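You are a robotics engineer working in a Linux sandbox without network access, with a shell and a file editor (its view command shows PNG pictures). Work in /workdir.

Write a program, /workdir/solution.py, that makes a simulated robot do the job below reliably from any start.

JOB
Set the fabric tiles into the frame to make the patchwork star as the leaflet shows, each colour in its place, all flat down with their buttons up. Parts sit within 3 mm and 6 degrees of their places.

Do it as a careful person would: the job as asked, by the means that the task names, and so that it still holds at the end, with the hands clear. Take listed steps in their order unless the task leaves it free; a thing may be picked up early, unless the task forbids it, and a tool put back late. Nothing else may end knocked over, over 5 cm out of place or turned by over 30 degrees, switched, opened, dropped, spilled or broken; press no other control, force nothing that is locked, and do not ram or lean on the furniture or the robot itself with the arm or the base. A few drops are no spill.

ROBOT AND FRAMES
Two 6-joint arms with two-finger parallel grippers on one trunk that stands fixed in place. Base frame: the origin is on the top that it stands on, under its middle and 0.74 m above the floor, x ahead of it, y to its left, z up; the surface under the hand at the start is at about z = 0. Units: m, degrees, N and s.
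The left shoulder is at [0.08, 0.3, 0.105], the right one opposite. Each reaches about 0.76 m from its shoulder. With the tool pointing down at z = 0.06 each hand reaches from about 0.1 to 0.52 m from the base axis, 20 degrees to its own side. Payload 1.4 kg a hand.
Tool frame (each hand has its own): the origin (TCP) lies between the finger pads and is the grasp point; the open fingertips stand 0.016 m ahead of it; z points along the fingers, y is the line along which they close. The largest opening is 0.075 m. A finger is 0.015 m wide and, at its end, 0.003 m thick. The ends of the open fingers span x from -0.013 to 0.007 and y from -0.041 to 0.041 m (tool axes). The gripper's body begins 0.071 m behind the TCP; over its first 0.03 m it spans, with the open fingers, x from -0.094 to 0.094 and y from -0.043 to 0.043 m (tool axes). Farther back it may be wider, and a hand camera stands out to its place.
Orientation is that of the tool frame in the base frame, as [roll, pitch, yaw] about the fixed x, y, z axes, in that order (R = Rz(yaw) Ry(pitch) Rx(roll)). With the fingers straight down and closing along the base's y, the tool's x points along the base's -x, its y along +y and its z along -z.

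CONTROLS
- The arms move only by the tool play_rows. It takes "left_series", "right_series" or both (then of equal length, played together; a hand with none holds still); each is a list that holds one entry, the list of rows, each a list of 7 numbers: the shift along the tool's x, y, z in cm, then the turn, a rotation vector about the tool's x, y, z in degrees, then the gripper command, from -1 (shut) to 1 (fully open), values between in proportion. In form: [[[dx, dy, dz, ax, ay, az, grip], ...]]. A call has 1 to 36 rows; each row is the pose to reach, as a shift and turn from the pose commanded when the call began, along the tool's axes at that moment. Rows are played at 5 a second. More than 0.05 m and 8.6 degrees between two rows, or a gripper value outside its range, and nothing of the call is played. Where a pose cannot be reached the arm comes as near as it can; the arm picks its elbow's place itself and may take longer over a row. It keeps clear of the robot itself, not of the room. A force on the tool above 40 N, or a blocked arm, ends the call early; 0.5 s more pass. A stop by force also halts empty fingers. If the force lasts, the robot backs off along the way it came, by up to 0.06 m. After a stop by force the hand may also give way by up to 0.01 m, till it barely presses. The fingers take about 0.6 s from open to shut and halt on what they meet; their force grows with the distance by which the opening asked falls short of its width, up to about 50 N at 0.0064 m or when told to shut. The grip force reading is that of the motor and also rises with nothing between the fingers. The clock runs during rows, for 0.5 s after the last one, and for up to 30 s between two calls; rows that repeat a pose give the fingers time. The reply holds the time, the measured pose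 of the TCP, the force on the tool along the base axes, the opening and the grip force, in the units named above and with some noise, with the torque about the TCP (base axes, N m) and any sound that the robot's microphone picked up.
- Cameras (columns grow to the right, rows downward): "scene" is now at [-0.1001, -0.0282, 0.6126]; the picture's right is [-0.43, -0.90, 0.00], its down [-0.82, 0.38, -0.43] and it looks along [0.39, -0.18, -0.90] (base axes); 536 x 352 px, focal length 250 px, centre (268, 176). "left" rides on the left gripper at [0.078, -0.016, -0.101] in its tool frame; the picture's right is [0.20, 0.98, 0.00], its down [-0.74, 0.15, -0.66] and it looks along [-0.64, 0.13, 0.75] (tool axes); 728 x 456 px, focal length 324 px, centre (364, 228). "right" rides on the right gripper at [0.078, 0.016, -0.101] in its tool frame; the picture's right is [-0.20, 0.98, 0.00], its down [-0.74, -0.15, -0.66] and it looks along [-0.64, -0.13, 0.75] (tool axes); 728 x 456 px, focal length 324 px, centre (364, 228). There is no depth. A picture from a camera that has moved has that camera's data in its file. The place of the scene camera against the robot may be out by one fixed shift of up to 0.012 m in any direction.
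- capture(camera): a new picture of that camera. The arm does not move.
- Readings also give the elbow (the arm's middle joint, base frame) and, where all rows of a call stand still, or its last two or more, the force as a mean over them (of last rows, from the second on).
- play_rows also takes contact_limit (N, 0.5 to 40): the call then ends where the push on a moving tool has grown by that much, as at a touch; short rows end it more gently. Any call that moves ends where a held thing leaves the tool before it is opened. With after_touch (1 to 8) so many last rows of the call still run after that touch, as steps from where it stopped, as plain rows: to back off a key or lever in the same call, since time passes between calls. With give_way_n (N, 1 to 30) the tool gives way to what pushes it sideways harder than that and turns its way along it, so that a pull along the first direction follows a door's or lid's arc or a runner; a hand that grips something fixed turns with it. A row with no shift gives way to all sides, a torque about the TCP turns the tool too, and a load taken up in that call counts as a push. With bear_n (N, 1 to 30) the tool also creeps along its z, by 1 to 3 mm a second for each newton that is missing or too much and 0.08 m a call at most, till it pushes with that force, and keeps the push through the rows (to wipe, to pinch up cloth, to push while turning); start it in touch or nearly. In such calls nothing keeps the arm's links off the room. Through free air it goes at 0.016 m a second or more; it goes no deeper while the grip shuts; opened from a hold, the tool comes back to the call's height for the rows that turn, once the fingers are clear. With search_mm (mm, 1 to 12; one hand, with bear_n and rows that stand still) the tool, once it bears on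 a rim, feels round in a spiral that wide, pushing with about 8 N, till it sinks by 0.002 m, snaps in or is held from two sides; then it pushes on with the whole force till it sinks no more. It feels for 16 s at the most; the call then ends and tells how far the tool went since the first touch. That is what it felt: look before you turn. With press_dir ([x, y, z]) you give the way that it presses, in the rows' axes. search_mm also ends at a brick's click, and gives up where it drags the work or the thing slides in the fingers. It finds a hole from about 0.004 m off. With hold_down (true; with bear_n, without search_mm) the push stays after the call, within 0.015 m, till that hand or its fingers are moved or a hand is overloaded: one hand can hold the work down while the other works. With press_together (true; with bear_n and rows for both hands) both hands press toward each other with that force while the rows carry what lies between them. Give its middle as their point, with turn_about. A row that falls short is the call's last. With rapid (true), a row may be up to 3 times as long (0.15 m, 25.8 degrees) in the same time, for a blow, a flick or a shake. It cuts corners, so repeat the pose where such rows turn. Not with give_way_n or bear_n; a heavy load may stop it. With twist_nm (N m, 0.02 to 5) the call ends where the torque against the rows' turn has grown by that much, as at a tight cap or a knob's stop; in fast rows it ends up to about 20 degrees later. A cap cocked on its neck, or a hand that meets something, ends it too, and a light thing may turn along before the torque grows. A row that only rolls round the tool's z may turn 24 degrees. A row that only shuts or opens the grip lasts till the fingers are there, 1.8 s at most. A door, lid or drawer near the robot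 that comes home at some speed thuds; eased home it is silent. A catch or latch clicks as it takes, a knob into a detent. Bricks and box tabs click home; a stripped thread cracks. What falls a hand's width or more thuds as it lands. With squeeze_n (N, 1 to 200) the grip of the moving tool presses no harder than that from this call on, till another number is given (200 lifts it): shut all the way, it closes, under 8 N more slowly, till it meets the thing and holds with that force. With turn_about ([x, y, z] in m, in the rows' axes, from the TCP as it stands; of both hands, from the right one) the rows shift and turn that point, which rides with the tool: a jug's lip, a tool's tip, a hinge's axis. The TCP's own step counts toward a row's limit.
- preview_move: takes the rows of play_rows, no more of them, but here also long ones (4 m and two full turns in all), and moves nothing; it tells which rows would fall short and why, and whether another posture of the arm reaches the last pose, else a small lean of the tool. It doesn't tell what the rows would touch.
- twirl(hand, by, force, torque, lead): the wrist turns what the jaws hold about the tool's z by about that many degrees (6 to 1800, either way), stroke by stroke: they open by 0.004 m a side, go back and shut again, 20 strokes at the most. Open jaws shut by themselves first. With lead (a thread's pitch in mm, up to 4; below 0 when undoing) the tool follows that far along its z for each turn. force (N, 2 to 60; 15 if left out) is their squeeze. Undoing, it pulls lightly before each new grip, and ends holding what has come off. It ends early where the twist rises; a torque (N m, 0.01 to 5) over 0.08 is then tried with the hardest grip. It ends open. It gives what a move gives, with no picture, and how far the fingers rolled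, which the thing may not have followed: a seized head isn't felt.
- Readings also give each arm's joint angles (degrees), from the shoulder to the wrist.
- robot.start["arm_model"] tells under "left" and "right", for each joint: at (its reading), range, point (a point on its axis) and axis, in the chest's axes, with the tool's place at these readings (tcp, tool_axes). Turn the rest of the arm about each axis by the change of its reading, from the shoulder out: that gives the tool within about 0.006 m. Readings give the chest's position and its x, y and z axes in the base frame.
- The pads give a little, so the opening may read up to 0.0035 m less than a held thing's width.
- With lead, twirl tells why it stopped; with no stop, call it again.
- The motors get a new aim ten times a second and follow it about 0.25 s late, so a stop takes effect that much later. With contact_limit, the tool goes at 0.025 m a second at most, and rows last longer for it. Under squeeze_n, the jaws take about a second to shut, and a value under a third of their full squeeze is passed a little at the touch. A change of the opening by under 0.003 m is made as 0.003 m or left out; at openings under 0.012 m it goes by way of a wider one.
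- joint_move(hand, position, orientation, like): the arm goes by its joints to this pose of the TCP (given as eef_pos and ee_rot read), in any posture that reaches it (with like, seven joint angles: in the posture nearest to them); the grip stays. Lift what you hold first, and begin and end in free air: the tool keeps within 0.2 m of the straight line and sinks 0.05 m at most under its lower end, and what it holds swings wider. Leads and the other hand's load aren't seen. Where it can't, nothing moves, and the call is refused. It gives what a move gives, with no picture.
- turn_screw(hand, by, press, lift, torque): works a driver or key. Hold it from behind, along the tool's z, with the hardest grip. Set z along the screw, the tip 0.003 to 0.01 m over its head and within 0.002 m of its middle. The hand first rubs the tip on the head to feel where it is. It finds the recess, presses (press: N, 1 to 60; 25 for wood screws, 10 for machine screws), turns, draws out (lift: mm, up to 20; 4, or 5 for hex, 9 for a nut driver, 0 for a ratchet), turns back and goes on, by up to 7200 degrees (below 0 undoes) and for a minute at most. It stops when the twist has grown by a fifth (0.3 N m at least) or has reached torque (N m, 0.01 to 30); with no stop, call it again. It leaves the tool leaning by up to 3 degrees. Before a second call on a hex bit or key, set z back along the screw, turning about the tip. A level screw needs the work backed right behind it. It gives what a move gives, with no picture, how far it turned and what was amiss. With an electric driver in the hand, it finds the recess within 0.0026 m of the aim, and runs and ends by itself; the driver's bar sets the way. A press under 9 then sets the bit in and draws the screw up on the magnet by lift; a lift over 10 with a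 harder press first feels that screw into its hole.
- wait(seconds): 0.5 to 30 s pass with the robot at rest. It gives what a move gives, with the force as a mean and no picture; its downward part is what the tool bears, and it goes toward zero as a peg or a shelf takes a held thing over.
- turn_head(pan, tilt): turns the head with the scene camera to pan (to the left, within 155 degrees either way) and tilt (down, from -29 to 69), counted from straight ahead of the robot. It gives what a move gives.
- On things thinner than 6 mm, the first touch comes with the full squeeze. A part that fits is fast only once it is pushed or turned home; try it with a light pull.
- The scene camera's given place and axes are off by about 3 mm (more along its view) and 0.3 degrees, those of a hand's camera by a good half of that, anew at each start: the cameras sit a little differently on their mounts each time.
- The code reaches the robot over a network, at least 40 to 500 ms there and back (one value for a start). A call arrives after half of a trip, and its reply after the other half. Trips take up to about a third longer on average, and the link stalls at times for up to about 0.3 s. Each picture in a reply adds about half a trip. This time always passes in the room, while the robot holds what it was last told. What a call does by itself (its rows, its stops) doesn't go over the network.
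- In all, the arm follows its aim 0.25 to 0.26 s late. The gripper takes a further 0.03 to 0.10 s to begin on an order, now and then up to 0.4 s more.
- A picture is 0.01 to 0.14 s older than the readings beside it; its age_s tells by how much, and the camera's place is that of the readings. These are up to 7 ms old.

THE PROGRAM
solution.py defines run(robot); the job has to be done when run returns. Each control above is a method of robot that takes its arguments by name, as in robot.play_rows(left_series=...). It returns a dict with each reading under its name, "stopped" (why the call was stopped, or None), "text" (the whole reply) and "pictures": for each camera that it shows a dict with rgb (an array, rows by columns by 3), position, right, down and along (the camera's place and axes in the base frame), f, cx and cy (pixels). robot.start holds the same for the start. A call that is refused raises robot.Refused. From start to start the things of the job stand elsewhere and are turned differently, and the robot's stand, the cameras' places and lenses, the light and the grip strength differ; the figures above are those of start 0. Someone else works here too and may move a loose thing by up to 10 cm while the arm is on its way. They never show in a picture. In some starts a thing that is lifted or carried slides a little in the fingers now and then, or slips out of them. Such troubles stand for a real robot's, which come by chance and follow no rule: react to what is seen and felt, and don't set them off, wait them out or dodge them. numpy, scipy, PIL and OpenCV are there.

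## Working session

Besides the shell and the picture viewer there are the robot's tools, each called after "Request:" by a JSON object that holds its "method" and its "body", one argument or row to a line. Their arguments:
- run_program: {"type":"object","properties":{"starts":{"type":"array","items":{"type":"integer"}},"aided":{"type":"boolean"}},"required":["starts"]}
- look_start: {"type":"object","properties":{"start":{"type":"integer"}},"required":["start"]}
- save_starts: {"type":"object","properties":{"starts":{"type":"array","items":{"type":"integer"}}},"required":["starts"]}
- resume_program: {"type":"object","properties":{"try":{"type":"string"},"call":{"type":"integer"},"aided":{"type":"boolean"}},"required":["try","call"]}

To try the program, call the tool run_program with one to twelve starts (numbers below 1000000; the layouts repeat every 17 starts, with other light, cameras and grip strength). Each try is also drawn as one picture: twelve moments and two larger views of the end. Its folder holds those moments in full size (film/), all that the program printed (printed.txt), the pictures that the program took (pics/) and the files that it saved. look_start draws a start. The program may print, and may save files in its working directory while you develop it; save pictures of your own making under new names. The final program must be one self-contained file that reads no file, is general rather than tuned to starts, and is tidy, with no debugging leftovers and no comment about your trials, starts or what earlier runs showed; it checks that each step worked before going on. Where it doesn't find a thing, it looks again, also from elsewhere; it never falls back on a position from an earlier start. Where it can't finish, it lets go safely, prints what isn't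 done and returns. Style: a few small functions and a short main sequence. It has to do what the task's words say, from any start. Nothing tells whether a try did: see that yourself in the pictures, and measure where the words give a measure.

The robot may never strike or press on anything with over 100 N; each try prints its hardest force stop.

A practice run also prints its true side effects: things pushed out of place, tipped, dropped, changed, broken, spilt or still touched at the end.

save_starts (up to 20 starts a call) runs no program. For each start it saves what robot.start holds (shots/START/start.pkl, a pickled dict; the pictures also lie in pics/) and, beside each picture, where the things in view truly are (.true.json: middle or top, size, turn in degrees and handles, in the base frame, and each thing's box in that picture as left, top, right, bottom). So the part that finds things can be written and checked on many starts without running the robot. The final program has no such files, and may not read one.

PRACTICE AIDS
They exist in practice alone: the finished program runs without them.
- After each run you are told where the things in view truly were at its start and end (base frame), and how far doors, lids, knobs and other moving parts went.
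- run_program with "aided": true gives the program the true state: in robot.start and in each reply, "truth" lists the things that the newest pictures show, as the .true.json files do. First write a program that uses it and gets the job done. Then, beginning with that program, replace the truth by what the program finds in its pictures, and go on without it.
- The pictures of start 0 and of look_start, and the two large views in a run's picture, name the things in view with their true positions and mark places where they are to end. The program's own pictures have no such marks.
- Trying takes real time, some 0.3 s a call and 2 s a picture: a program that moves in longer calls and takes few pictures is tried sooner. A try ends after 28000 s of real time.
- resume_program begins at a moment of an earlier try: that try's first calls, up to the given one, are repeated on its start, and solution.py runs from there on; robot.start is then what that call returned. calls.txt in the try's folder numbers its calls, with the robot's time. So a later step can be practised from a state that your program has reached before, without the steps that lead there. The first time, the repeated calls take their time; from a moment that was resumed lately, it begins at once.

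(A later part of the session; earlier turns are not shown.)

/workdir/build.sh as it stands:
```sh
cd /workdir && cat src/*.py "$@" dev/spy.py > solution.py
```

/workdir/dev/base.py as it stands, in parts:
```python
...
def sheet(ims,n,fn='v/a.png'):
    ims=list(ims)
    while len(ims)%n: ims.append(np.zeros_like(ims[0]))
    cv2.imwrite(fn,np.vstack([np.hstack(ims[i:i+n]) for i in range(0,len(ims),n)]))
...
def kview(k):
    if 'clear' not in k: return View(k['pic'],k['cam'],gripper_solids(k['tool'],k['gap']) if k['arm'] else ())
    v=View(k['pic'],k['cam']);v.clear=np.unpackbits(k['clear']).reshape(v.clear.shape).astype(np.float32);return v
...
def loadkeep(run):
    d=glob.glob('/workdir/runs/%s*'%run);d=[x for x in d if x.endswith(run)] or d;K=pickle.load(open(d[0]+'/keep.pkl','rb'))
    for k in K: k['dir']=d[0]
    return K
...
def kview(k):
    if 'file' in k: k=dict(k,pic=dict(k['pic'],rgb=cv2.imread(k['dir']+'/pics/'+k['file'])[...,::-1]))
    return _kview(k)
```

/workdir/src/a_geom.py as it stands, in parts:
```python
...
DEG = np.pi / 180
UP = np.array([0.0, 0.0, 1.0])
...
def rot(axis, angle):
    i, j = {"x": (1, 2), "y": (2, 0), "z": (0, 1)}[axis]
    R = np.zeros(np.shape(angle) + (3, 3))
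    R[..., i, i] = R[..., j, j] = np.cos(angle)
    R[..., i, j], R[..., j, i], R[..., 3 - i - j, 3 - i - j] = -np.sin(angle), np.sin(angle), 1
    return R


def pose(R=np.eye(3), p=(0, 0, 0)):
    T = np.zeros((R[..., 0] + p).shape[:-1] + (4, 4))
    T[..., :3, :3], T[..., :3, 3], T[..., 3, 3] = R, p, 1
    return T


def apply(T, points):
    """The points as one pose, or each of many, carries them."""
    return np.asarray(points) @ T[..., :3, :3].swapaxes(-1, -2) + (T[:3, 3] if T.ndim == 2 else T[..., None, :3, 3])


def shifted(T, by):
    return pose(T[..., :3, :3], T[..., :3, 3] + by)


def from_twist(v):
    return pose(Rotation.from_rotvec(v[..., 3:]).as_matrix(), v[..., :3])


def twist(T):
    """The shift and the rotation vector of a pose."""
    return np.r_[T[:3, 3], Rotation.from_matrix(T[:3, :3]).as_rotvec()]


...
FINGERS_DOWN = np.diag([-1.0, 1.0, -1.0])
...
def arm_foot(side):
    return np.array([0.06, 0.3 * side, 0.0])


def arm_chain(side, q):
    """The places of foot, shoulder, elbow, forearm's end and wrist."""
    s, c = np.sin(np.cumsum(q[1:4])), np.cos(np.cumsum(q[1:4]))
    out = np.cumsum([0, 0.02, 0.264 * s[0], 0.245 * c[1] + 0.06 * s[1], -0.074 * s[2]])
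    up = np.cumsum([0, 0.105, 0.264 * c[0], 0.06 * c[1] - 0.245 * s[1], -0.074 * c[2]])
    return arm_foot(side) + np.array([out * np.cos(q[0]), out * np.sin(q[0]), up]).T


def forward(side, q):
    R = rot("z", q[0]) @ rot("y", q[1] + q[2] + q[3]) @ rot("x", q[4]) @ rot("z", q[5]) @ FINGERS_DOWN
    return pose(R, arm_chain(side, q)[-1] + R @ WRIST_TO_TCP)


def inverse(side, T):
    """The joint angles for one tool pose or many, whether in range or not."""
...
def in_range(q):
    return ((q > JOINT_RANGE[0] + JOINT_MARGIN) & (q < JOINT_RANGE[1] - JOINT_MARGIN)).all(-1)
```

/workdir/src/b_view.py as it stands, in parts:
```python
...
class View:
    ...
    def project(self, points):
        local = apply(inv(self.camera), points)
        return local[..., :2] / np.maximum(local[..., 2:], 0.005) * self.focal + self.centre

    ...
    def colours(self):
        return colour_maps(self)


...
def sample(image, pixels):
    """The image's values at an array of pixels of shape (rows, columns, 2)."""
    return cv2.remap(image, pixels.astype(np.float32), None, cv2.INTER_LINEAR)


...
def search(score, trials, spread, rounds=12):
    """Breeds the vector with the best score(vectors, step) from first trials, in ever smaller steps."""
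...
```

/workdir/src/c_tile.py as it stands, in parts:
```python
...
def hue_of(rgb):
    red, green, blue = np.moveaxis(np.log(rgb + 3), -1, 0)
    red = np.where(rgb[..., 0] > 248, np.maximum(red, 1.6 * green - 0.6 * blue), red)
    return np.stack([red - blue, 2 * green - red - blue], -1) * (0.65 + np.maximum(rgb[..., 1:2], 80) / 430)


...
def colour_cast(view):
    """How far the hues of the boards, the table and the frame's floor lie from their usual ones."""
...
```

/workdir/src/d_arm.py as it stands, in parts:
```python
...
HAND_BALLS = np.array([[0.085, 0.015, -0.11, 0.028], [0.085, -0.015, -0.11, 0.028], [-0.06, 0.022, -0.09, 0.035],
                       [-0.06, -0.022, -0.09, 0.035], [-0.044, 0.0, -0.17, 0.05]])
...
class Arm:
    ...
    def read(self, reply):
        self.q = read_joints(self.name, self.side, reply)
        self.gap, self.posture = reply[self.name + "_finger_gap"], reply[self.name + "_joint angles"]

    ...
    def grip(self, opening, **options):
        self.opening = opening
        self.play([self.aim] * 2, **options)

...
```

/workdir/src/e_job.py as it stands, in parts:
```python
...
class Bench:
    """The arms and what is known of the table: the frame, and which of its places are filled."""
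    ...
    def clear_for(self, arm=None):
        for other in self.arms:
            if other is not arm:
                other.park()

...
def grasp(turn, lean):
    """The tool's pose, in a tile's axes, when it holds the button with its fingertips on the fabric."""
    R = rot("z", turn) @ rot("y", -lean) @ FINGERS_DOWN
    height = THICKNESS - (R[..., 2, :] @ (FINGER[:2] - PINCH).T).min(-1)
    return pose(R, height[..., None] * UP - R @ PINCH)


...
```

View /workdir/v/a.png

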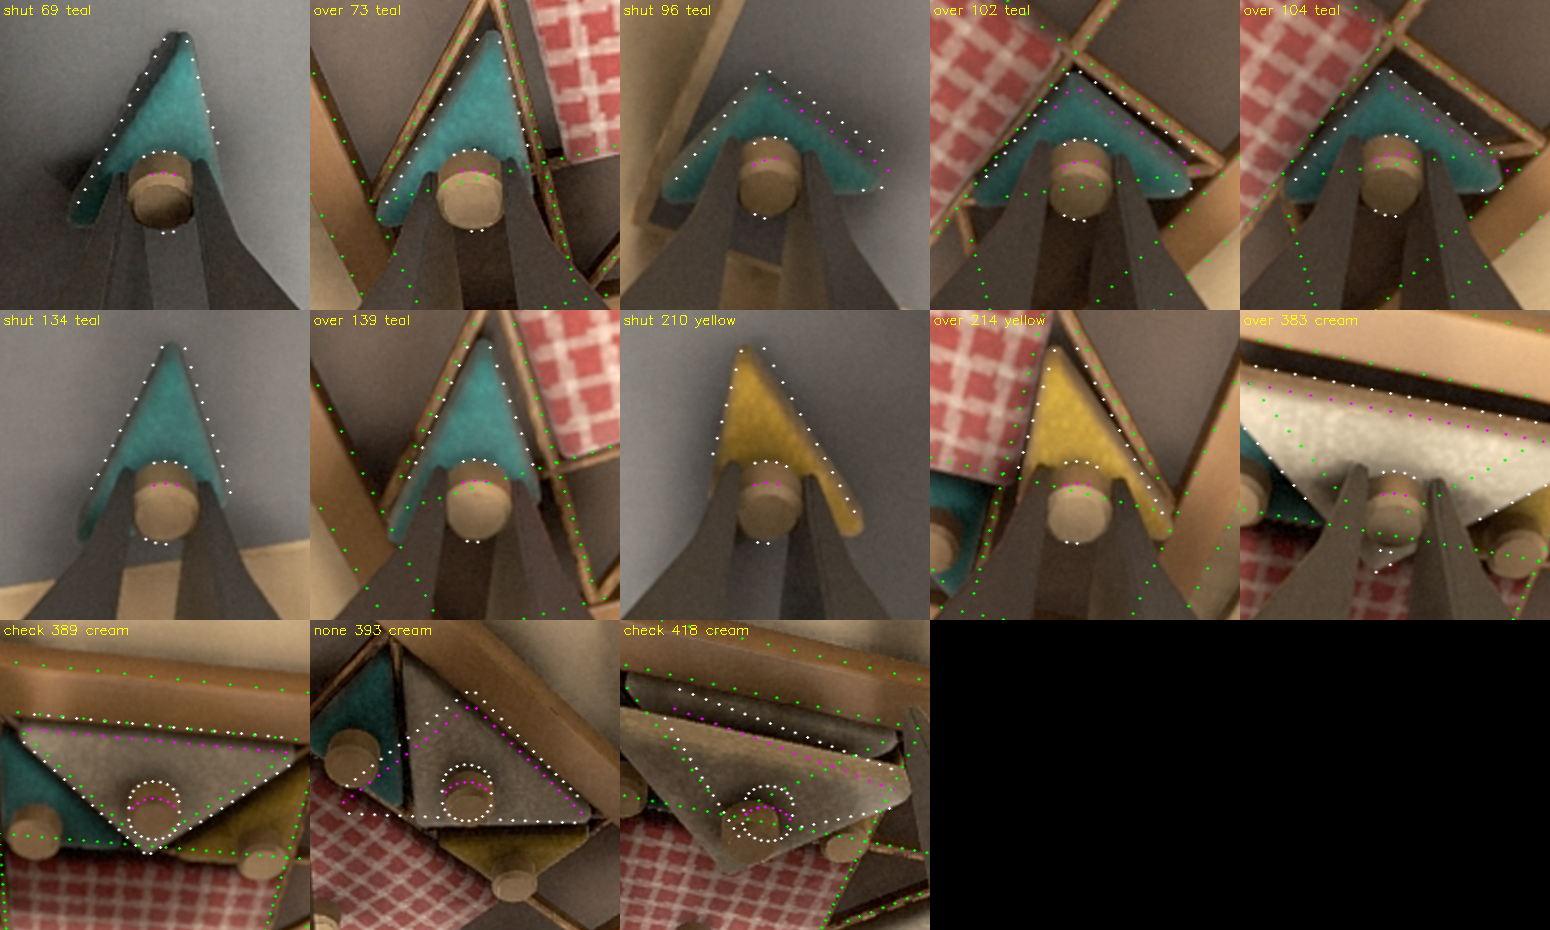

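```bash
cd /workdir && ls runs/012_start4/pics | sed -n '30,60p' | tr '\n' ' '; cat > /tmp/d.py <<'E'
exec(open('dev/base.py').read())
K=loadkeep('012')
for k in K:
    if k.get('col')=='cream' and k['tag'] in('check','none','shut','over','refit') and k['n']<425:
        v=kview(k);T=k['T'] if k['tag']!='none' else shifted(k['T'],-.007*UP)
        P=np.array([[.013,-.008,.012],[-.008,.013,.012],[-.01,-.01,.012],[.02,-.01,.012],[-.01,.02,.012]])
        rgb=np.median(sample(cv2.GaussianBlur(v.rgb,(0,0),2),v.project(apply(T,P))[None])[0],0)
        print(k['n'],k['tag'],rgb,hue_of(rgb),colour_cast(v))
k=[k for k in K if k['n']==389][0];v=kview(k)
ims=[v.rgb[...,::-1].astype(np.uint8),np.uint8(255*np.dstack([v.colours['floor'],v.colours['cream'],v.colours['wood']]))]
k=[k for k in K if k['n']==393][0];v=kview(k)
ims+=[v.rgb[...,::-1].astype(np.uint8),np.uint8(255*np.dstack([v.colours['floor'],v.colours['cream'],v.colours['wood']]))]
sheet(ims,2)
E
python3 /tmp/d.py
cat > dev/e7.py <<'E'
def run(robot):
    import pickle,re
    b=Bench(robot);b.clear_for(None);rng=np.random.default_rng(0);log=[]
    for n in range(260):
        a=b.arms[n%2]
        while True:
            az=rng.uniform(-130,130)*DEG;r=rng.uniform(.06,.13)
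            if n>=200: az=-a.side*rng.uniform(60,110)*DEG;r=rng.uniform(.2,.45)
            T=pose(rot('z',az)@rot('y',rng.normal(0,.25))@rot('x',rng.normal(0,.2))@rot('z',rng.uniform(-1.9,1.9))@FINGERS_DOWN,arm_foot(a.side)+r*rot('z',az)[:,0]+rng.uniform(.02,.11)*UP)
            T0=shifted(T,.13*rot('z',az)[:,0]) if n<200 else forward(a.side,inverse(a.side,T)+[a.side*.7,0,0,0,0,0])
            if in_range(inverse(a.side,T)) and in_range(inverse(a.side,T0)): break
        P=[forward(a.side,q) for q in np.linspace(a.aim,inverse(a.side,T0),9)[1:]]+list(T0@from_twist(np.linspace(0,1,27)[1:,None]*twist(inv(T0)@T)))
        o=inv(forward(a.side,a.aim));rows=[np.r_[twist(o@X)*np.repeat([100,1/DEG],3),1].tolist() for X in P]
        try: t=robot.r.preview_move(**{a.name+'_series':[rows]})['text']
        except robot.Refused as e: t='REF'+str(e)
        log.append((a.side,P,t))
    pickle.dump(log,open('log.pkl','wb'))
E
sh build.sh dev/e7.py
```

```text
041_scene.png 043_left.json 043_left.png 046_left.json 046_left.png 048_left.json 048_left.png 052_left.json 052_left.png 055_left.json 055_left.png 057_left.json 057_left.png 060_left.json 060_left.png 062_left.json 062_left.png 065_left.json 065_left.png 067_left.json 067_left.png 072_left.json 072_left.png 076_scene.json 076_scene.png 078_right.json 078_right.png 080_right.json 080_right.png 083_right.json 083_right.png 335 refit [165.19 142.89 110.64] [0.39 0.11] [0.05 0.01]
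337 refit [140.36 121.05  94.29] [0.36 0.09] [0.05 0.01]
340 shut [99.37 83.39 62.71] [0.37 0.09] [0.05 0.01]
342 over [92.69 77.36 58.03] [0.38 0.08] [0.04 0.01]
344 over [92.73 77.04 57.34] [0.39 0.09] [0.04 0.01]
346 over [91.72 76.26 57.25] [0.38 0.08] [0.04 0.01]
348 over [91.96 76.59 56.83] [0.39 0.09] [0.04 0.01]
350 over [99.06 82.52 61.68] [0.38 0.09] [0.04 0.01]
356 check [108.6   89.62  66.36] [0.41 0.09] [0.04 0.01]
364 refit [192.82 169.3  133.46] [0.38 0.11] [0.04 0.  ]
366 refit [142.8  123.47  96.48] [0.36 0.09] [0.04 0.  ]
368 refit [197.01 173.   136.31] [0.38 0.11] [0.04 0.01]
370 refit [187.39 163.62 128.35] [0.38 0.11] [0.04 0.01]
373 shut [160.5  138.54 107.69] [0.38 0.1 ] [0.04 0.01]
375 over [134.47 116.26  91.13] [0.35 0.09] [0.04 0.01]
377 over [134.15 116.08  90.34] [0.35 0.09] [0.04 0.01]
379 over [129.35 112.03  87.06] [0.35 0.1 ] [0.04 0.01]
381 over [131.44 114.2   88.59] [0.35 0.1 ] [0.04 0.01]
383 over [133.55 115.54  89.91] [0.35 0.09] [0.04 0.01]
389 check [83.9  67.73 49.39] [0.42 0.08] [0.03 0.02]
393 none [62.22 50.17 36.66] [0.42 0.07] [-0.03  0.01]
397 refit [93.24 78.39 59.25] [0.36 0.08] [-0.    0.01]
399 refit [82.81 69.57 52.48] [0.36 0.08] [-0.    0.01]
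402 shut [86.68 75.65 60.12] [0.29 0.07] [0.   0.01]
404 over [73.01 61.28 45.75] [0.37 0.09] [-0.01  0.01]
406 over [75.44 63.26 48.17] [0.36 0.08] [-0.01  0.01]
408 over [77.77 65.64 49.99] [0.35 0.08] [-0.01  0.01]
410 over [80.9  67.87 51.91] [0.35 0.07] [-0.    0.01]
412 over [75.89 63.74 48.65] [0.35 0.07] [-0.01  0.02]
418 check [61.67 48.26 34.28] [0.46 0.07] [-0.01  0.01]
420 none [59.96 45.25 28.37] [0.58 0.14] [-0.03  0.01]
424 none [106.79  79.82  51.37] [0.59 0.12] [0.02 0.01]
```

View /workdir/v/a.png

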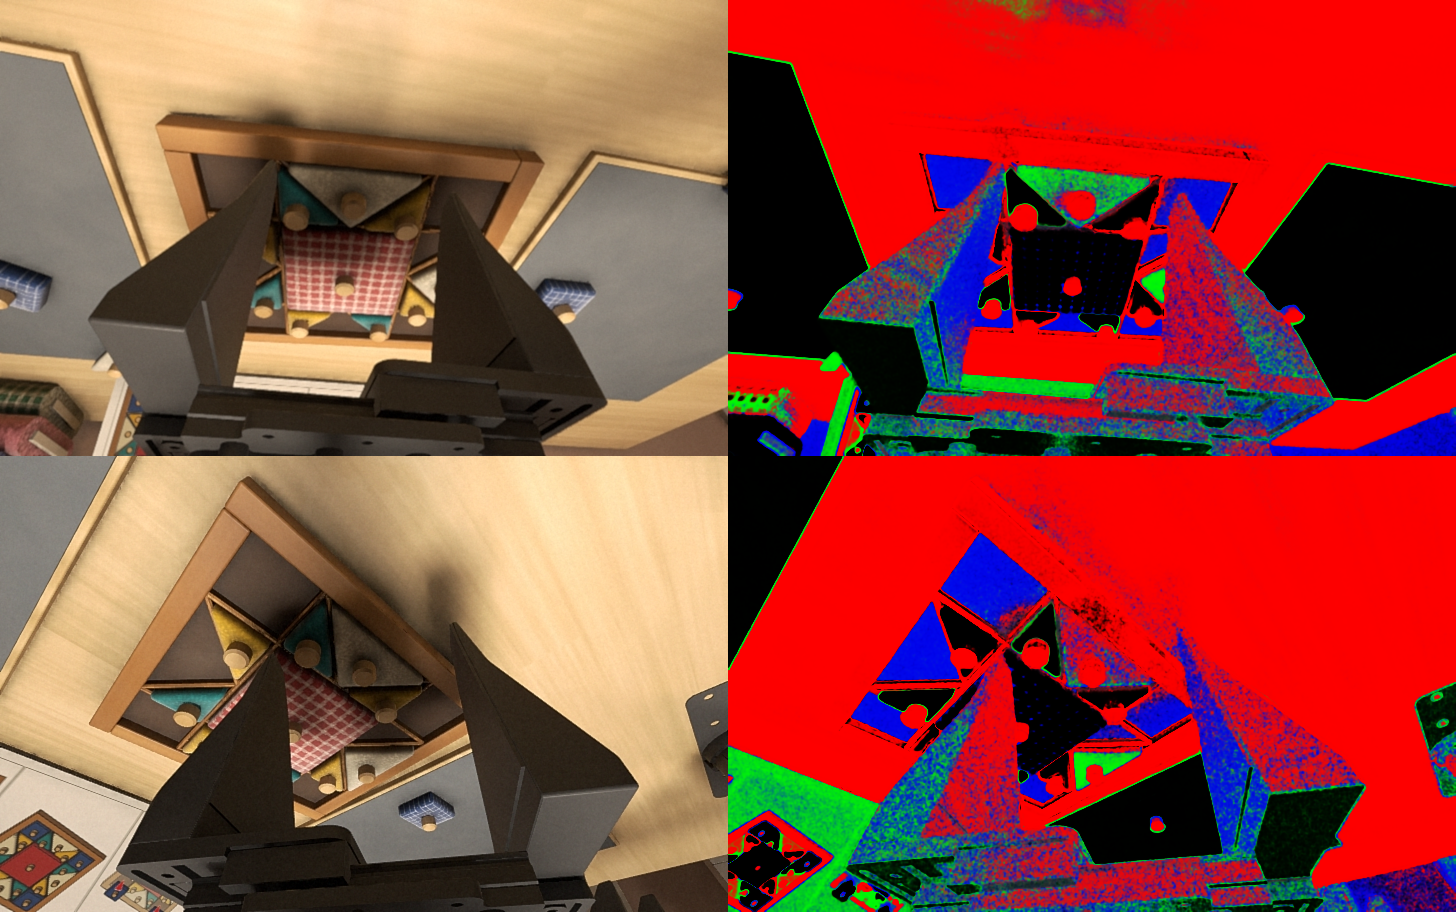

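Request:
{"method": "run_program", "body": {
  "starts": [4]
}}

```text
start 4: the program ran to its end; ended at 64 s after 264 calls; force stops 0; side effects: none; picture: runs/013_start4/film.png
truly, at the start (base frame, m): patchwork frame middle [0.319, 0.005, 0.009], turned -85.0 degrees; large square tile middle [0.415, 0.198, 0.02], turned 162.0 degrees; large triangle tile middle [0.499, 0.414, 0.02], turned -139.0 degrees; small triangle tile middle [0.317, 0.394, 0.02], turned -83.0 degrees; small triangle tile middle [0.266, 0.317, 0.02], turned 54.0 degrees; small square tile middle [0.325, 0.185, 0.02], turned -88.0 degrees; large triangle tile middle [0.409, 0.363, 0.02], turned 91.0 degrees; small triangle tile middle [0.224, 0.168, 0.02], turned -107.0 degrees; small square tile middle [0.191, 0.252, 0.017], turned 71.0 degrees; large triangle tile middle [0.481, -0.207, 0.02], turned -170.0 degrees; small triangle tile middle [0.156, -0.312, 0.012], turned -121.0 degrees; small square tile middle [0.383, -0.246, 0.02], turned -117.0 degrees; large triangle tile middle [0.358, -0.397, 0.02], turned 20.0 degrees; small triangle tile middle [0.296, -0.321, 0.02], turned -164.0 degrees; small triangle tile middle [0.143, -0.206, 0.012], turned 162.0 degrees; small square tile middle [0.282, -0.434, 0.02], turned 177.0 degrees
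truly, at the end (base frame, m): patchwork frame middle [0.319, 0.005, 0.009], turned -85.0 degrees; large square tile middle [0.415, 0.198, 0.02], turned 162.0 degrees; large triangle tile middle [0.499, 0.414, 0.02], turned -139.0 degrees; small triangle tile middle [0.317, 0.394, 0.02], turned -83.0 degrees; small triangle tile middle [0.266, 0.317, 0.02], turned 54.0 degrees; small square tile middle [0.325, 0.185, 0.02], turned -88.0 degrees; large triangle tile middle [0.409, 0.363, 0.02], turned 91.0 degrees; small triangle tile middle [0.224, 0.168, 0.02], turned -107.0 degrees; small triangle tile middle [0.197, 0.368, 0.019], turned -82.0 degrees; small square tile middle [0.191, 0.252, 0.017], turned 71.0 degrees; large triangle tile middle [0.481, -0.207, 0.02], turned -170.0 degrees; small triangle tile middle [0.156, -0.312, 0.012], turned -121.0 degrees; small triangle tile middle [0.153, -0.397, 0.012], turned 152.0 degrees; small square tile middle [0.383, -0.246, 0.02], turned -117.0 degrees; large triangle tile middle [0.358, -0.397, 0.02], turned 20.0 degrees; small triangle tile middle [0.296, -0.321, 0.02], turned -164.0 degrees
```

```bash
cd /workdir && cat > /tmp/f.py <<'E'
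exec(open('dev/base.py').read())
import re,collections
L=pickle.load(open('runs/013_start4/log.pkl','rb'))
for s,P,t in L[:3]+L[200:203]: print(t[:600].replace('\n',' | '));print()
print(collections.Counter(re.sub(r'[\d.]+','#',x) for s,P,t in L for x in re.findall(r'the arm would [a-z\' ]+',t)))
E
python3 /tmp/f.py
```

```text
left hand would fall short: row 31, 32, 33, 34 (row 31: the arm would meet the robot's body; short by 0.008 m and 0.0 degrees; no clear posture reaches the last pose from here; it does with the tool turned by [-22.0, 19.0, -9.0] degrees about the base axes)

right hand would fall short: row 34 (row 34: the arm would meet the robot's body; short by 0.005 m and 0.0 degrees; no clear posture reaches the last pose from here; it does with the tool turned by [14.0, -4.0, 3.0] degrees about the base axes)

left hand would fall short: row 32, 33, 34 (row 32: the arm would meet the robot's body; short by 0.003 m and 0.0 degrees; no clear posture reaches the last pose from here; it does with the tool turned by [-12.0, 27.0, -5.0] degrees about the base axes)

left hand would fall short: row 19, 20, 21, 22, 23, 24, 25, 26, 27, 28, 29, 30, 31, 32, 33, 34 (row 19: the arm would meet the robot's body; short by 0.003 m and 1.0 degrees; no clear posture reaches the last pose from here; it does with the tool turned by [-18.0, -20.0, -12.0] degrees about the base axes)

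every row is in reach

left hand would fall short: row 12, 13, 14, 15, 16, 17, 18, 19, 20, 21, 22, 23, 24, 25, 26, 27, 28, 29, 30, 31, 32, 33, 34 (row 12: joint 6 at its end (1 is at the shoulder); short by 0.003 m and 124.0 degrees; no clear posture reaches the last pose from here)

Counter({"the arm would meet the robot's body": 172, 'the arm would meet the other arm': 1})
```

```bash
cd /workdir && cat > /tmp/f.py <<'E'
exec(open('dev/base.py').read())
import re,collections
from scipy.optimize import least_squares
L=pickle.load(open('runs/013_start4/log.pkl','rb'))
B=[];M=[];OK=[]
for n,(s,P,t) in enumerate(L):
    m=re.search(r"\(row (\d+): the arm would meet the robot's body; short by ([\d.]+)",t)
    if m and int(m[1])>9: (B if n<200 else M).append((s,P[int(m[1])-2],float(m[2])))
    elif m: print('early',n,m[1],inverse(s,P[int(m[1])-1])/DEG,P[int(m[1])-1][:3,3])
    elif 'every' in t: OK.append((s,P[-1],n))
    elif 'other' in t: print(t[:200])
print(len(B),len(M),len(OK))
rows=[]
for s,T,d in B:
    c=apply(inv(T),arm_foot(s)+[0,0,.085]);rows.append(np.r_[s,c*1000,np.degrees(np.arctan2(c[1]*s,c[0])),np.hypot(*c[:2])*1000,inverse(s,T)/DEG])
rows=np.array(rows);rows=rows[rows[:,4].argsort()]
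np.set_printoptions(precision=0);print(rows[::2,3:])
for s,T,d in M: print(s,T[:3,3]*1000,inverse(s,T)/DEG,(np.hypot(*apply(T,HAND_BALLS[:,:3]).T[:2])-HAND_BALLS[:,3])*1000)
pickle.dump((B,M,OK),open('/tmp/B.pkl','wb'))
E
python3 /tmp/f.py
```

```text
early 6 7 [-77.78   7.23  31.33 -30.78 -10.2   56.48] [0.04 0.06 0.04]
right hand would fall short: row 8, 9, 10, 11, 12, 13, 14, 15, 16, 17, 18, 19, 20, 21, 22, 23, 24, 25, 26, 27, 28, 29, 30, 31, 32, 33, 34 (row 8: joint 6 at its end (1 is at the shoulder); short by 0.
early 13 7 [ 87.25  10.06  23.95 -15.38   4.2  -21.67] [ 0.04 -0.11  0.06]
early 29 8 [82.31 31.35 12.58 -9.83 -5.18  4.68] [ 0.11 -0.1   0.03]
early 38 8 [-97.92  -0.77  28.3  -31.02   4.07 -50.04] [0.07 0.05 0.07]
early 42 8 [-86.68   0.7   40.91 -47.95  20.03 -33.53] [0.15 0.07 0.03]
early 46 8 [-90.05  14.59   7.86 -12.06   2.18  -4.95] [0.07 0.05 0.09]
early 48 8 [-91.65  12.07  23.65 -29.2    8.27 -14.22] [0.09 0.06 0.04]
early 103 8 [ 90.05 -14.41  49.76 -50.98  17.15  59.54] [ 0.05 -0.07  0.03]
early 117 7 [ 94.24  -4.39  37.29 -35.95   2.09   9.56] [ 0.05 -0.09  0.04]
early 132 8 [-93.68   1.61  29.01 -28.25  10.07   5.83] [0.07 0.08 0.06]
early 138 7 [-91.14  10.58  21.09 -12.35  -7.66  24.21] [0.02 0.11 0.08]
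early 148 8 [-92.22 -19.14  50.78 -50.14  -1.1   56.09] [0.01 0.08 0.04]
early 155 8 [ 88.38  19.    10.49 -12.34   2.2   18.73] [ 0.07 -0.06  0.07]
early 156 6 [-94.61   1.17  27.08 -27.6    7.22  10.47] [0.05 0.08 0.07]
early 162 7 [-94.74  14.66  19.09 -13.74   7.88  57.64] [0.03 0.08 0.05]
early 166 7 [-84.29 -19.8   55.1  -48.52 -14.41  67.6 ] [-0.    0.09  0.04]
early 169 7 [103.45  -9.94  44.83 -48.3   -5.42 -40.94] [-0.01 -0.08  0.03]
early 176 8 [-102.12   -1.71   25.05  -24.67    8.47   37.16] [0.01 0.07 0.08]
early 185 7 [ 90.96  -4.2   37.36 -33.44  -1.78 -44.01] [ 0.03 -0.09  0.04]
early 193 8 [115.32  -3.99  22.29 -19.17  -3.29  48.5 ] [ 0.   -0.08  0.11]
early 194 7 [-83.69   4.91  27.8  -23.91  -2.08  60.88] [0.04 0.07 0.05]
left hand would fall short: row 16, 17, 18, 19, 20, 21, 22, 23, 24, 25, 26, 27, 28, 29, 30, 31, 32, 33, 34 (row 16: joint 6 at its end (1 is at the shoulder); short by 0.006 m and 138.0 degrees; anoth
left hand would fall short: row 33, 34 (row 33: joint 6 at its end (1 is at the shoulder); short by 0.005 m and 143.0 degrees; another posture of the arm reaches the last pose)
right hand would fall short: row 34 (row 34: the arm would meet the other arm; short by 0.013 m and 2.0 degrees; no clear posture reaches the last pose from here; it does with the tool turned by [1.0,
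left hand would fall short: row 30, 31, 32, 33, 34 (row 30: joint 6 at its end (1 is at the shoulder); short by 0.003 m and 132.0 degrees; another posture of the arm reaches the last pose)
135 16 75
[[ -88. -109.  134.   22.  -47.   65.  -34.  -10.  -97.]
 [ -23. -104.  133.   57.  -27.   52.  -20.   -7.   78.]
 [   7. -102.  122.   24.  -38.   46.  -11.   -3.   77.]
 [ -49.  -94.  162.  -85.  -16.   52.  -31.   -8.   72.]
 [ -14.  -85.  124.  -59.  -47.   49.  -16.    2.   68.]
 [  15.  -83.  112.   26.  -29.   44.  -11.    2.  -60.]
 [  -4.  -80.  156.  -85.  -18.   43.  -21.    3.   68.]
 [ -18.  -78.  129.  -95.  -44.   48.  -19.    3.   63.]
 [ -16.  -72.  144. -104.  -19.   46.  -23.    5.   62.]
 [ -25.  -72.  154.  -98.  -14.   46.  -26.    8.  -52.]
 [ -46.  -72.  132.  -40.  -37.   53.  -27.   -6.  -60.]
 [ -30.  -72.  125.  -93.  -40.   50.  -16.   28.  -26.]
 [  -4.  -65.  116.  -47.  -23.   47.  -17.    3.  -45.]
 [ -45.  -60.  123.   -0.  -29.   53.  -26.  -15.   32.]
 [   1.  -57.  115.   27.  -41.   44.  -14.   -2.  -44.]
 [ -80.  -54.  107.   68.  -35.   61.  -33.  -20.  -52.]
 [  20.  -51.  137.  126.    5.   37.  -16.  -11.  -52.]
 [   5.  -45.  101.  -98.  -27.   45.  -14.    4.   36.]
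 [  -9.  -39.   94.  -61.  -33.   48.  -14.   16.   46.]
 [ -41.  -38.  147.   72.  -18.   48.  -30.  -10.   23.]
 [   8.  -34.   87. -106.  -20.   46.  -13.    2.   25.]
 [ -23.  -32.  133.  -55.  -16.   46.  -25.    4.   27.]
 [ -72.  -26.  159. -125.  -16.   50.  -39.    3.   22.]
 [ -25.  -25.  144.   59.  -24.   44.  -26.   -2.   18.]
 [ -28.  -22.  150.   38.   -2.   44.  -29.   -6.   13.]
 [  21.  -20.   81.  102.  -35.   43.   -8.   -6.  -23.]
 [ -39.  -18.  156.   49.  -19.   44.  -29.   15.   24.]
 [ -41.  -17.  158.   13.  -15.   45.  -31.    6.  -10.]
 [-147.  -14.  155.   -5.  -26.   60.  -59.  -13.   10.]
 [ -32.  -10.  152.   10.  -13.   43.  -26.   24.   26.]
 [  -9.   -6.  135.  -52.   -8.   42.  -23.    8.    2.]
 [   1.   -6.  122.    8.  -29.   42.  -18.   -5.   -0.]
 [  23.   -4.  106.   50.   -1.   39.  -14.   -6.   -5.]
 [ -41.    2.  153.   72.  -28.   45.  -30.   -2.   -3.]
 [  14.    5.  105. -129.  -10.   42.  -15.    1.   -2.]
 [  -6.    8.  101.  -93.  -33.   46.  -17.   -4.  -10.]
 [ -54.   18.  122.  -79.  -21.   53.  -32.   -2.   12.]
 [ -15.   20.  133.   78.   -0.   44.  -25.   -9.    8.]
 [ -31.   23.  116.   34.  -20.   49.  -24.  -16.    2.]
 [ -99.   27.  121.  102.  -36.   61.  -43.   -3.   19.]
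 [ -36.   28.  119.  -49.  -11.   51.  -28.    2.  -19.]
 [  21.   30.  129. -102.   -5.   37.  -16.    5.  -16.]
 [ -79.   41.  100.   34.  -49.   61.  -32.  -15.   19.]
 [ -64.   42.  131.   83.  -35.   55.  -33.    1.  -31.]
 [ -17.   44.   95. -104.  -25.   50.  -13.  -25.  -62.]
 [ -85.   50.  104.  -12.  -41.   63.  -35.   -2.   35.]
 [ -48.   51.  115.  -11.  -41.   54.  -26.   -9.   31.]
 [ -46.   56.  131.  -63.  -13.   52.  -31.    5.  -39.]
 [  10.   56.  105.  -35.  -26.   44.  -13.    9.  -29.]
 [ -36.   57.  118.   45.  -36.   52.  -24.   -1.   41.]
 [  -2.   59.  109.   14.  -28.   47.  -16.   -4.  -48.]
 [ -23.   61.  131.   70.  -16.   49.  -24.   -4.   43.]
 [  -0.   63.  115.   96.  -43.   45.  -12.   14.   64.]
 [ -44.   66.  150.   64.  -13.   50.  -31.   -4.  -56.]
 [   9.   67.  113.  -68.  -33.   44.  -12.   10.  -37.]
 [ -25.   67.  128.   -7.  -44.   49.  -21.   -6.  -57.]
 [ -92.   70.  117.   15.  -31.   64.  -37.   23.  -40.]
 [  21.   72.  108.  -55.  -25.   42.  -10.    3.  -48.]
 [ -72.   75.  129.   -7.  -27.   59.  -34.   11.  -51.]
 [ -76.   77.  162. -107.   -8.   54.  -37.   28.  -47.]
 [   3.   78.  142.  131.  -12.   43.  -18.   -2.   60.]
 [ -13.   82.  126.   30.  -25.   49.  -19.   -5.   58.]
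 [ -13.   88.  121.  -21.  -35.   49.  -16.  -11.   55.]
 [ -32.   89.  129.   57.  -31.   53.  -23.   -0.   70.]
 [ -87.   90.  128.   22.  -39.   64.  -36.    7.  -67.]
 [  -0.   95.  118.   46.  -34.   48.  -12.   11.  -59.]
 [ -40.   97.  158.  -68.  -21.   51.  -27.   17.   94.]
 [ -33.  102.  135.  -60.  -34.   53.  -19.   21.  -61.]]
1 [ 99. 113.  32.] [-90.  13.  29. -22.  20.  28.] [134. 120.  85.  45.  14.]
1 [ 90.   7. 107.] [-84.  -9.  27. -31.  14. 105.] [-6. -5. 96. 96. 51.]
-1 [ 88. -59.  49.] [ 89.  -2.  34. -38. -15. -28.] [108. 127.  40.  81.  27.]
1 [135.   1. 100.] [-93.  13.  11. -24.  21. -46.] [142. 133.  57.  16.  -0.]
-1 [ 91. -21.  61.] [ 83.  19.   8. -20.   6.  23.] [120. 139.  41.  84.  58.]
-1 [111.  -2.  41.] [ 73.  -1.  36. -50.  -1. -70.] [ -4.  22. 126. 134.  96.]
-1 [ 71. -33.  71.] [ 83.   5.  22. -31.   3. -16.] [ 91. 111.  46.  84.  45.]
1 [123. -50.  57.] [-93.  23.   6. -30.  15. -58.] [147. 132.  79.  35.  29.]
-1 [ 50. -22.  96.] [ 87.  -7.  28. -34.  -5. -66.] [47. 66. 54. 78. 37.]
1 [112.   5.  35.] [-88.  18.  16. -34.  16.   6.] [96. 75. 93. 60. 32.]
1 [88. 90. 33.] [-97. -16.  51. -50.  24.  22.] [179. 165.  78.  38.  56.]
1 [128.  56.  47.] [-82.   9.  24. -28.   1. -47.] [191. 181.  73.  40.  50.]
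-1 [21. 42. 82.] [ 98.  11.  12. -38.  -9. -23.] [ 40.  42.  44.  46. -13.]
-1 [ 82. -41.  37.] [ 74.  16.  19. -27.   8. -35.] [ 47.  76.  97. 123.  96.]
-1 [145. -72.  81.] [ 88.  11.  19. -19. -21.  28.] [155. 164.  37.  72.  17.]
-1 [109.  51.  69.] [ 93.   8.  22. -52. -15.  34.] [109. 124.  30.  68.  -2.]
```

```bash
cd /workdir && cat > /tmp/g.py <<'E'
exec(open('dev/base.py').read())
from scipy.optimize import least_squares
B,M,OK=pickle.load(open('/tmp/B.pkl','rb'))
B=[b for b in B if np.hypot(*apply(b[1],HAND_BALLS[:,:3]).T[:2]).min()>.12];print(len(B))
S=np.array([b[0] for b in B]);T=np.array([b[1] for b in B]);C=np.array([arm_chain(s,inverse(s,t)) for s,t,_ in B])
def pt(p): return np.einsum('nij,nj->ni',T[:,:3,:3],np.c_[np.ones(len(S))*p[0],S*p[1],np.ones(len(S))*p[2]])+T[:,:3,3]
def seg(P,a,b):
    t=np.clip(((P-a)*(b-a)).sum(1)/((b-a)**2).sum(1),0,1);return norm(P-a-t[:,None]*(b-a),axis=1)
def gaps(x):
    P=pt(x[:3]);Q=pt(x[7:10]);F=C[:,0]
    return np.array([seg(P,F+[x[11],0,0],F+[x[11],0,x[3]])-x[4],seg(P,C[:,1],C[:,2])-x[5],norm(P-C[:,1],axis=1)-x[6],seg(Q,F,F+x[3]*UP)-x[10],seg(pt([0,0,.01]),F,F+x[3]*UP)-x[12]])
best=[];rng=np.random.default_rng(0)
for k in range(30):
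    x0=np.array([.085,-.016,-.11,.06,.09,.06,.08,-.06,0,-.09,.09,0,.08])+rng.normal(0,.01,13)
    r=least_squares(lambda x:np.r_[gaps(x).min(0),.05*(x-x0)],x0,loss='soft_l1',f_scale=.004);best.append((r.cost,r.x))
for c,x in sorted(best,key=lambda b:b[0])[:4]:
    g=gaps(x);print(c*1e3,x*1000,np.bincount(g.argmin(0)),np.percentile(g.min(0)*1000,[0,10,50,90,100]))
P=pt([.085,-.016,-.11])-C[:,0];im=np.full((600,1400,3),255,np.uint8)
for p,t,c,s in zip(P,T,C,S):
    cv2.circle(im,(int(np.hypot(*p[:2])*2500),int(600-p[2]*2500)),3,(0,0,255),-1)
    q=t[:3,3]-c[0];cv2.circle(im,(int(np.hypot(*q[:2])*2500),int(600-q[2]*2500)),3,(255,0,0),-1)
    cv2.circle(im,(int(1000+p[0]*1500),int(300-p[1]*s*1500)),3,(0,0,255),-1);cv2.circle(im,(int(1000+q[0]*1500),int(300-q[1]*s*1500)),3,(255,0,0),-1)
    cv2.line(im,(int(1000+p[0]*1500),int(300-p[1]*s*1500)),(int(1000+q[0]*1500),int(300-q[1]*s*1500)),(200,200,200))
cv2.circle(im,(1000,300),75,(0,0,0));cv2.imwrite('v/a.png',im)
E
python3 /tmp/g.py
```

```text
132
2.598710835069829 [ 83.48 -19.61 -81.58  51.82  93.18  39.27  57.99 -26.18  -1.57 -36.02 146.06  11.76  67.92] [14  4 19 95] [-19.26 -12.02   0.07  14.19  32.39]
2.602729868984854 [ 83.51 -19.76 -81.72  51.89  93.15  39.18  57.99 -26.4   -1.48 -36.03 146.09  12.16  76.21] [14  4 19 95] [-19.19 -11.97   0.18  14.25  32.36]
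2.631675573575185 [ 77.75 -17.13 -89.33  46.47  98.39  47.6   66.27 -26.62  -1.63 -33.47 147.07   8.57  64.41] [ 7  4 24 97] [-18.85 -10.96  -0.16  14.51  32.24]
2.6362624311591585 [  76.66  -20.79 -132.11   44.2    89.94   70.83   70.83  -26.29   -1.31  -31.21  146.84   10.41   88.8 ] [ 0 37  0 95] [-18.88 -11.74  -0.35  14.28  31.9 ]
```

View /workdir/runs/012_start4/film/07_615s.png

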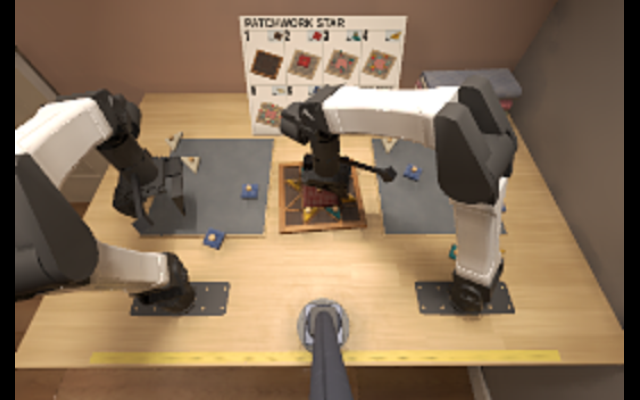

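View /workdir/v/a.png

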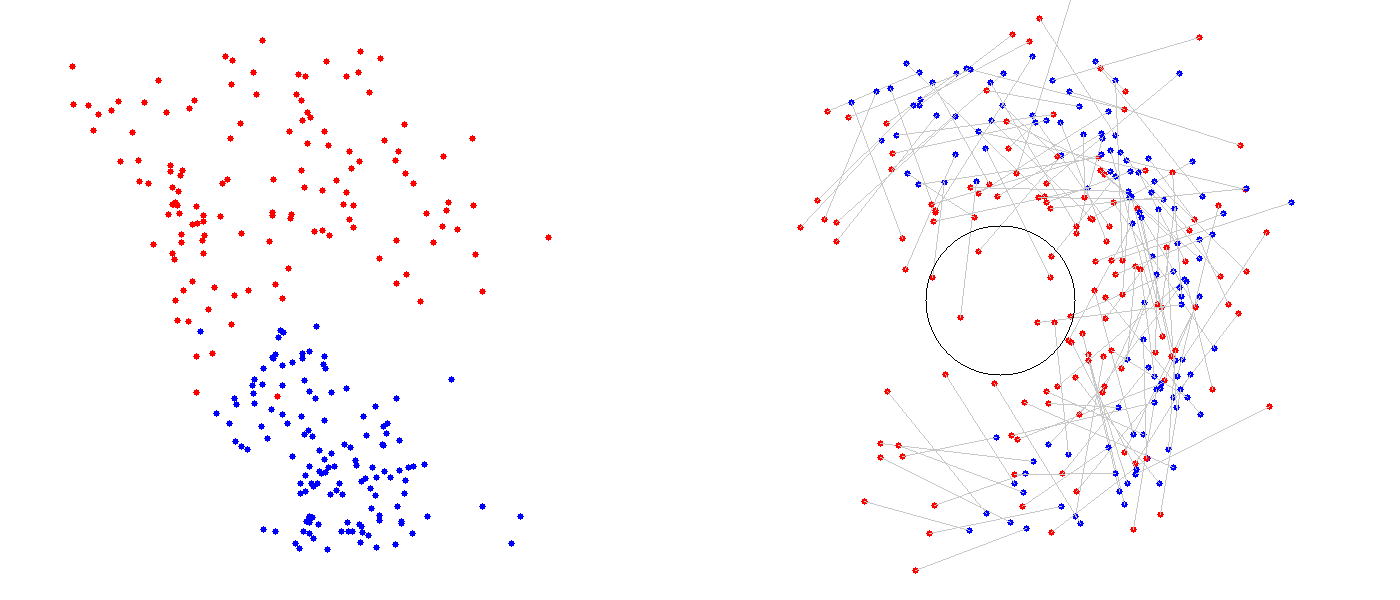

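```bash
cd /workdir && cat > dev/e7.py <<'E'
def run(robot):
    import pickle,re
    b=Bench(robot);b.clear_for(None);log=[]
    for a,azs in ((b.arms[0],(0,50)),(b.arms[1],(0,))):
      a.grip(.023)
      for az in azs:
        for lean in (-35,-25,-15,0,15,30):
          for turn in range(-105,106,30):
            G=grasp(np.array((az+turn)*DEG),np.array(lean*DEG));rs=np.arange(.2,.064,-.005)
            P=[shifted(G,arm_foot(a.side)+r*rot('z',az*DEG)[:,0]) for r in rs];ok=in_range(inverse(a.side,np.array(P)))
            if not ok.any(): continue
            P=list(np.array(P)[ok]);rs=rs[ok]
            P=[forward(a.side,q) for q in np.linspace(a.aim,inverse(a.side,P[0]),9)[1:]]+P
            o=inv(forward(a.side,a.aim));rows=[np.r_[twist(o@X)*np.repeat([100,1/DEG],3),2*.023/.075-1].tolist() for X in P]
            try: t=robot.r.preview_move(**{a.name+'_series':[rows]})['text']
            except robot.Refused as e: t='REF'+str(e)
            log.append((a.side,P,t,az,lean,turn,rs))
    pickle.dump(log,open('log.pkl','wb'))
E
sh build.sh dev/e7.py
```

```text
(no output)
```

Request:
{"method": "run_program", "body": {
  "starts": [4]
}}

```text
start 4: the program ran to its end; ended at 41 s after 144 calls; force stops 0; side effects: none; picture: runs/014_start4/film.png
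truly, at the start (base frame, m): patchwork frame middle [0.319, 0.005, 0.009], turned -85.0 degrees; large square tile middle [0.415, 0.198, 0.02], turned 162.0 degrees; large triangle tile middle [0.499, 0.414, 0.02], turned -139.0 degrees; small triangle tile middle [0.317, 0.394, 0.02], turned -83.0 degrees; small triangle tile middle [0.266, 0.317, 0.02], turned 54.0 degrees; small square tile middle [0.325, 0.185, 0.02], turned -88.0 degrees; large triangle tile middle [0.409, 0.363, 0.02], turned 91.0 degrees; small triangle tile middle [0.224, 0.168, 0.02], turned -107.0 degrees; small square tile middle [0.191, 0.252, 0.017], turned 71.0 degrees; large triangle tile middle [0.481, -0.207, 0.02], turned -170.0 degrees; small triangle tile middle [0.156, -0.312, 0.012], turned -121.0 degrees; small square tile middle [0.383, -0.246, 0.02], turned -117.0 degrees; large triangle tile middle [0.358, -0.397, 0.02], turned 20.0 degrees; small triangle tile middle [0.296, -0.321, 0.02], turned -164.0 degrees; small triangle tile middle [0.143, -0.206, 0.012], turned 162.0 degrees; small square tile middle [0.282, -0.434, 0.02], turned 177.0 degrees
truly, at the end (base frame, m): patchwork frame middle [0.319, 0.005, 0.009], turned -85.0 degrees; large square tile middle [0.415, 0.198, 0.02], turned 162.0 degrees; large triangle tile middle [0.499, 0.414, 0.02], turned -139.0 degrees; small triangle tile middle [0.317, 0.394, 0.02], turned -83.0 degrees; small triangle tile middle [0.266, 0.317, 0.02], turned 54.0 degrees; small square tile middle [0.325, 0.185, 0.02], turned -88.0 degrees; large triangle tile middle [0.409, 0.363, 0.02], turned 91.0 degrees; small triangle tile middle [0.224, 0.168, 0.02], turned -107.0 degrees; small triangle tile middle [0.197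, 0.368, 0.019], turned -82.0 degrees; small square tile middle [0.191, 0.252, 0.017], turned 71.0 degrees; large triangle tile middle [0.481, -0.207, 0.02], turned -170.0 degrees; small triangle tile middle [0.156, -0.312, 0.012], turned -121.0 degrees; small triangle tile middle [0.153, -0.397, 0.012], turned 152.0 degrees; small square tile middle [0.383, -0.246, 0.02], turned -117.0 degrees; large triangle tile middle [0.358, -0.397, 0.02], turned 20.0 degrees; small triangle tile middle [0.296, -0.321, 0.02], turned -164.0 degrees
```

```bash
cd /workdir && cat > /tmp/f2.py <<'E'
exec(open('dev/base.py').read())
import re,json
L=pickle.load(open('runs/014_start4/log.pkl','rb'));tab={};B=[]
for s,P,t,az,lean,turn,rs in L:
    m=re.search(r"\(row (\d+): ([^;]+);",t)
    if not m: x='<%3d'%(rs[-1]*1000+.5)
    elif int(m[1])<=9: x='>%3d'%(rs[0]*1000+.5)
    else:
        x=' %3d'%(rs[int(m[1])-10]*1000+.5)
        if 'body' in m[2]: B.append((s,P[int(m[1])-2],0))
    if m and 'body' not in m[2]: x='j'+x[1:]
    tab.setdefault((s,az,lean),{})[turn]=x
for k,v in tab.items(): print('%3d %3d %3d '%k,' '.join(v.get(t,'   -') for t in range(-105,106,30)))
pickle.dump(B,open('/tmp/B2.pkl','wb'))
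for s in range(20):
    th={}
    for f in glob.glob(f'shots/{s}/pics/*.true.json'):
        for t in json.load(open(f))['things']: th[tuple(t['centre'])]=t
    for t in th.values():
        for side in (1,-1):
            d=t['centre']-arm_foot(side)
            if norm(d[:2])<.13 and s<17: print(s,side,t['name'],'r %.0f az %.0f'%(norm(d[:2])*1000,np.arctan2(d[1],d[0])/DEG),t['tilt'])
E
python3 /tmp/f2.py
```

```text
  1   0 -35   105   95  100   90   80 < 65   70  105
  1   0 -25   105   85  110  110   90 < 65   85  110
  1   0 -15   105   95  120  135  105   75   95  115
  1   0   0   110  105  120  165  130   95  110  110
  1   0  15   110  110  125  195  165  115  115  110
  1   0  30     -  110  125 >200  185  130  115    -
  1  50 -35    95   95  100   90   90  100  115  150
  1  50 -25   100   85  110  110   90  105  115  145
  1  50 -15   105   95  120  135  105  105  115  145
  1  50   0   110  105  120  160  130  105  110  130
  1  50  15   110  110  125  195  165  115  115  115
  1  50  30     -  125  125 >200  185  130  115    -
 -1   0 -35   105   70 < 65   80   90  100   95  105
 -1   0 -25   110   85 < 65   90  110  110   85  105
 -1   0 -15   115   95   75  105  135  120   95  105
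 -1   0   0   110  110   95  130  165  120  105  110
 -1   0  15   110  115  115  165  195  125  110  110
 -1   0  30     -  115  130  185 >200  125  110    -
1 1 small triangle tile r 89 az 1 0
3 1 small triangle tile r 124 az -38 0
4 -1 small triangle tile r 97 az -7 0
4 -1 small triangle tile r 125 az 49 0
5 1 small square tile r 89 az -6 0
7 1 small triangle tile r 110 az -43 0
13 -1 small triangle tile r 119 az -6 14
```

```bash
cd /workdir && cat > /tmp/g.py <<'E'
exec(open('dev/base.py').read())
from scipy.optimize import least_squares
B,M,OK=pickle.load(open('/tmp/B.pkl','rb'));B2=pickle.load(open('/tmp/B2.pkl','rb'))
B=[b for b in B if np.hypot(*apply(b[1],HAND_BALLS[:,:3]).T[:2]).min()>.13];n1=len(B);B=B+B2
S=np.array([b[0] for b in B]);T=np.array([b[1] for b in B]);Mi=np.diag([1,-1,1,1.]);T[S<0]=Mi@T[S<0]@Mi;T=shifted(T,-arm_foot(1));gap=np.where(np.arange(len(B))<n1,.0375,.0115)
def gaps(x):
    H=x[:24].reshape(6,4);P=apply(T,H[:,:3]);r=H[:,3]
    f=[np.einsum('nij,nj->ni',T[:,:3,:3],np.c_[0*gap+x[24],k*gap,0*gap+x[25]])+T[:,:3,3] for k in(1,-1)]
    P=np.concatenate([P,np.stack(f,1)],1);r=np.r_[r,x[26],x[26]]
    a=norm(P-np.clip(P,0,[0,0,x[27]]),axis=2)-.05
    b=norm(P-np.clip(P,[-x[28],-x[29],0],[x[28],x[29],x[30]]),axis=2)-x[31]
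    return np.concatenate([a-r,b-r],1)
best=[];rng=np.random.default_rng(0)
X0=np.array([.085,-.02,-.11,.03, .04,-.02,-.13,.03, -.06,.022,-.09,.035, -.06,-.022,-.09,.035, -.044,0,-.17,.05,-.044,0,-.11,.05, -.01,0,.015, .1,.035,.1,.06,.02])
for k in range(24):
    x0=X0+rng.normal(0,.01,32)
    r=least_squares(lambda x:np.r_[gaps(x).min(1),.1*(x-X0)],x0,loss='soft_l1',f_scale=.004,max_nfev=80);best.append((r.cost,r.x))
np.set_printoptions(precision=0)
for c,x in sorted(best,key=lambda b:b[0])[:3]:
    g=gaps(x);print(round(c*1e3,2),x[:24].reshape(6,4)*1000,x[24:]*1000,np.bincount(g.argmin(1),minlength=16).reshape(2,8),np.percentile(g.min(1)*1000,[0,10,50,90,100]),sep='\n')
E
python3 /tmp/g.py
```

```text
0.07
[[ 103.  -21.  -72.    6.]
 [  39.  -17. -132.   26.]
 [ -56.   22.  -90.    6.]
 [ -60.  -22.  -90.    6.]
 [ -44.    0. -170.   50.]
 [ -30.   -0. -131.   23.]]
[ 18.   1.   6. 103. 110. 117. 100.  -6.]
[[ 13   3   0   0   0   0   3   2]
 [ 18   1   6   6   0   6 147  56]]
[-3. -0. -0.  0.  3.]
0.08
[[ 102.  -20.  -71.    7.]
 [  42.   -9. -139.   22.]
 [ -52.   24.  -91.    7.]
 [ -62.  -23.  -88.    7.]
 [ -42.    0. -175.   45.]
 [ -41.   -6. -112.    7.]]
[ 16.  -9.   7. 101. 107. 118. 112.  -7.]
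[[ 14   0   0   0   0   0   0   0]
 [ 22   1   6   9   2  10 137  60]]
[-3. -0. -0.  0.  3.]
0.08
[[ 102.  -20.  -72.    6.]
 [  28.  -15. -128.   24.]
 [ -60.   22.  -90.    7.]
 [ -59.  -23.  -85.    7.]
 [ -44.    0. -173.   47.]
 [ -33.    8. -100.    7.]]
[ 19.  -7.   7. 103. 108. 118. 108.  -7.]
[[ 12   0   0   0   0   0   2   2]
 [ 19  13   6   9   0  12 132  54]]
[-3. -0. -0.  0.  3.]
```

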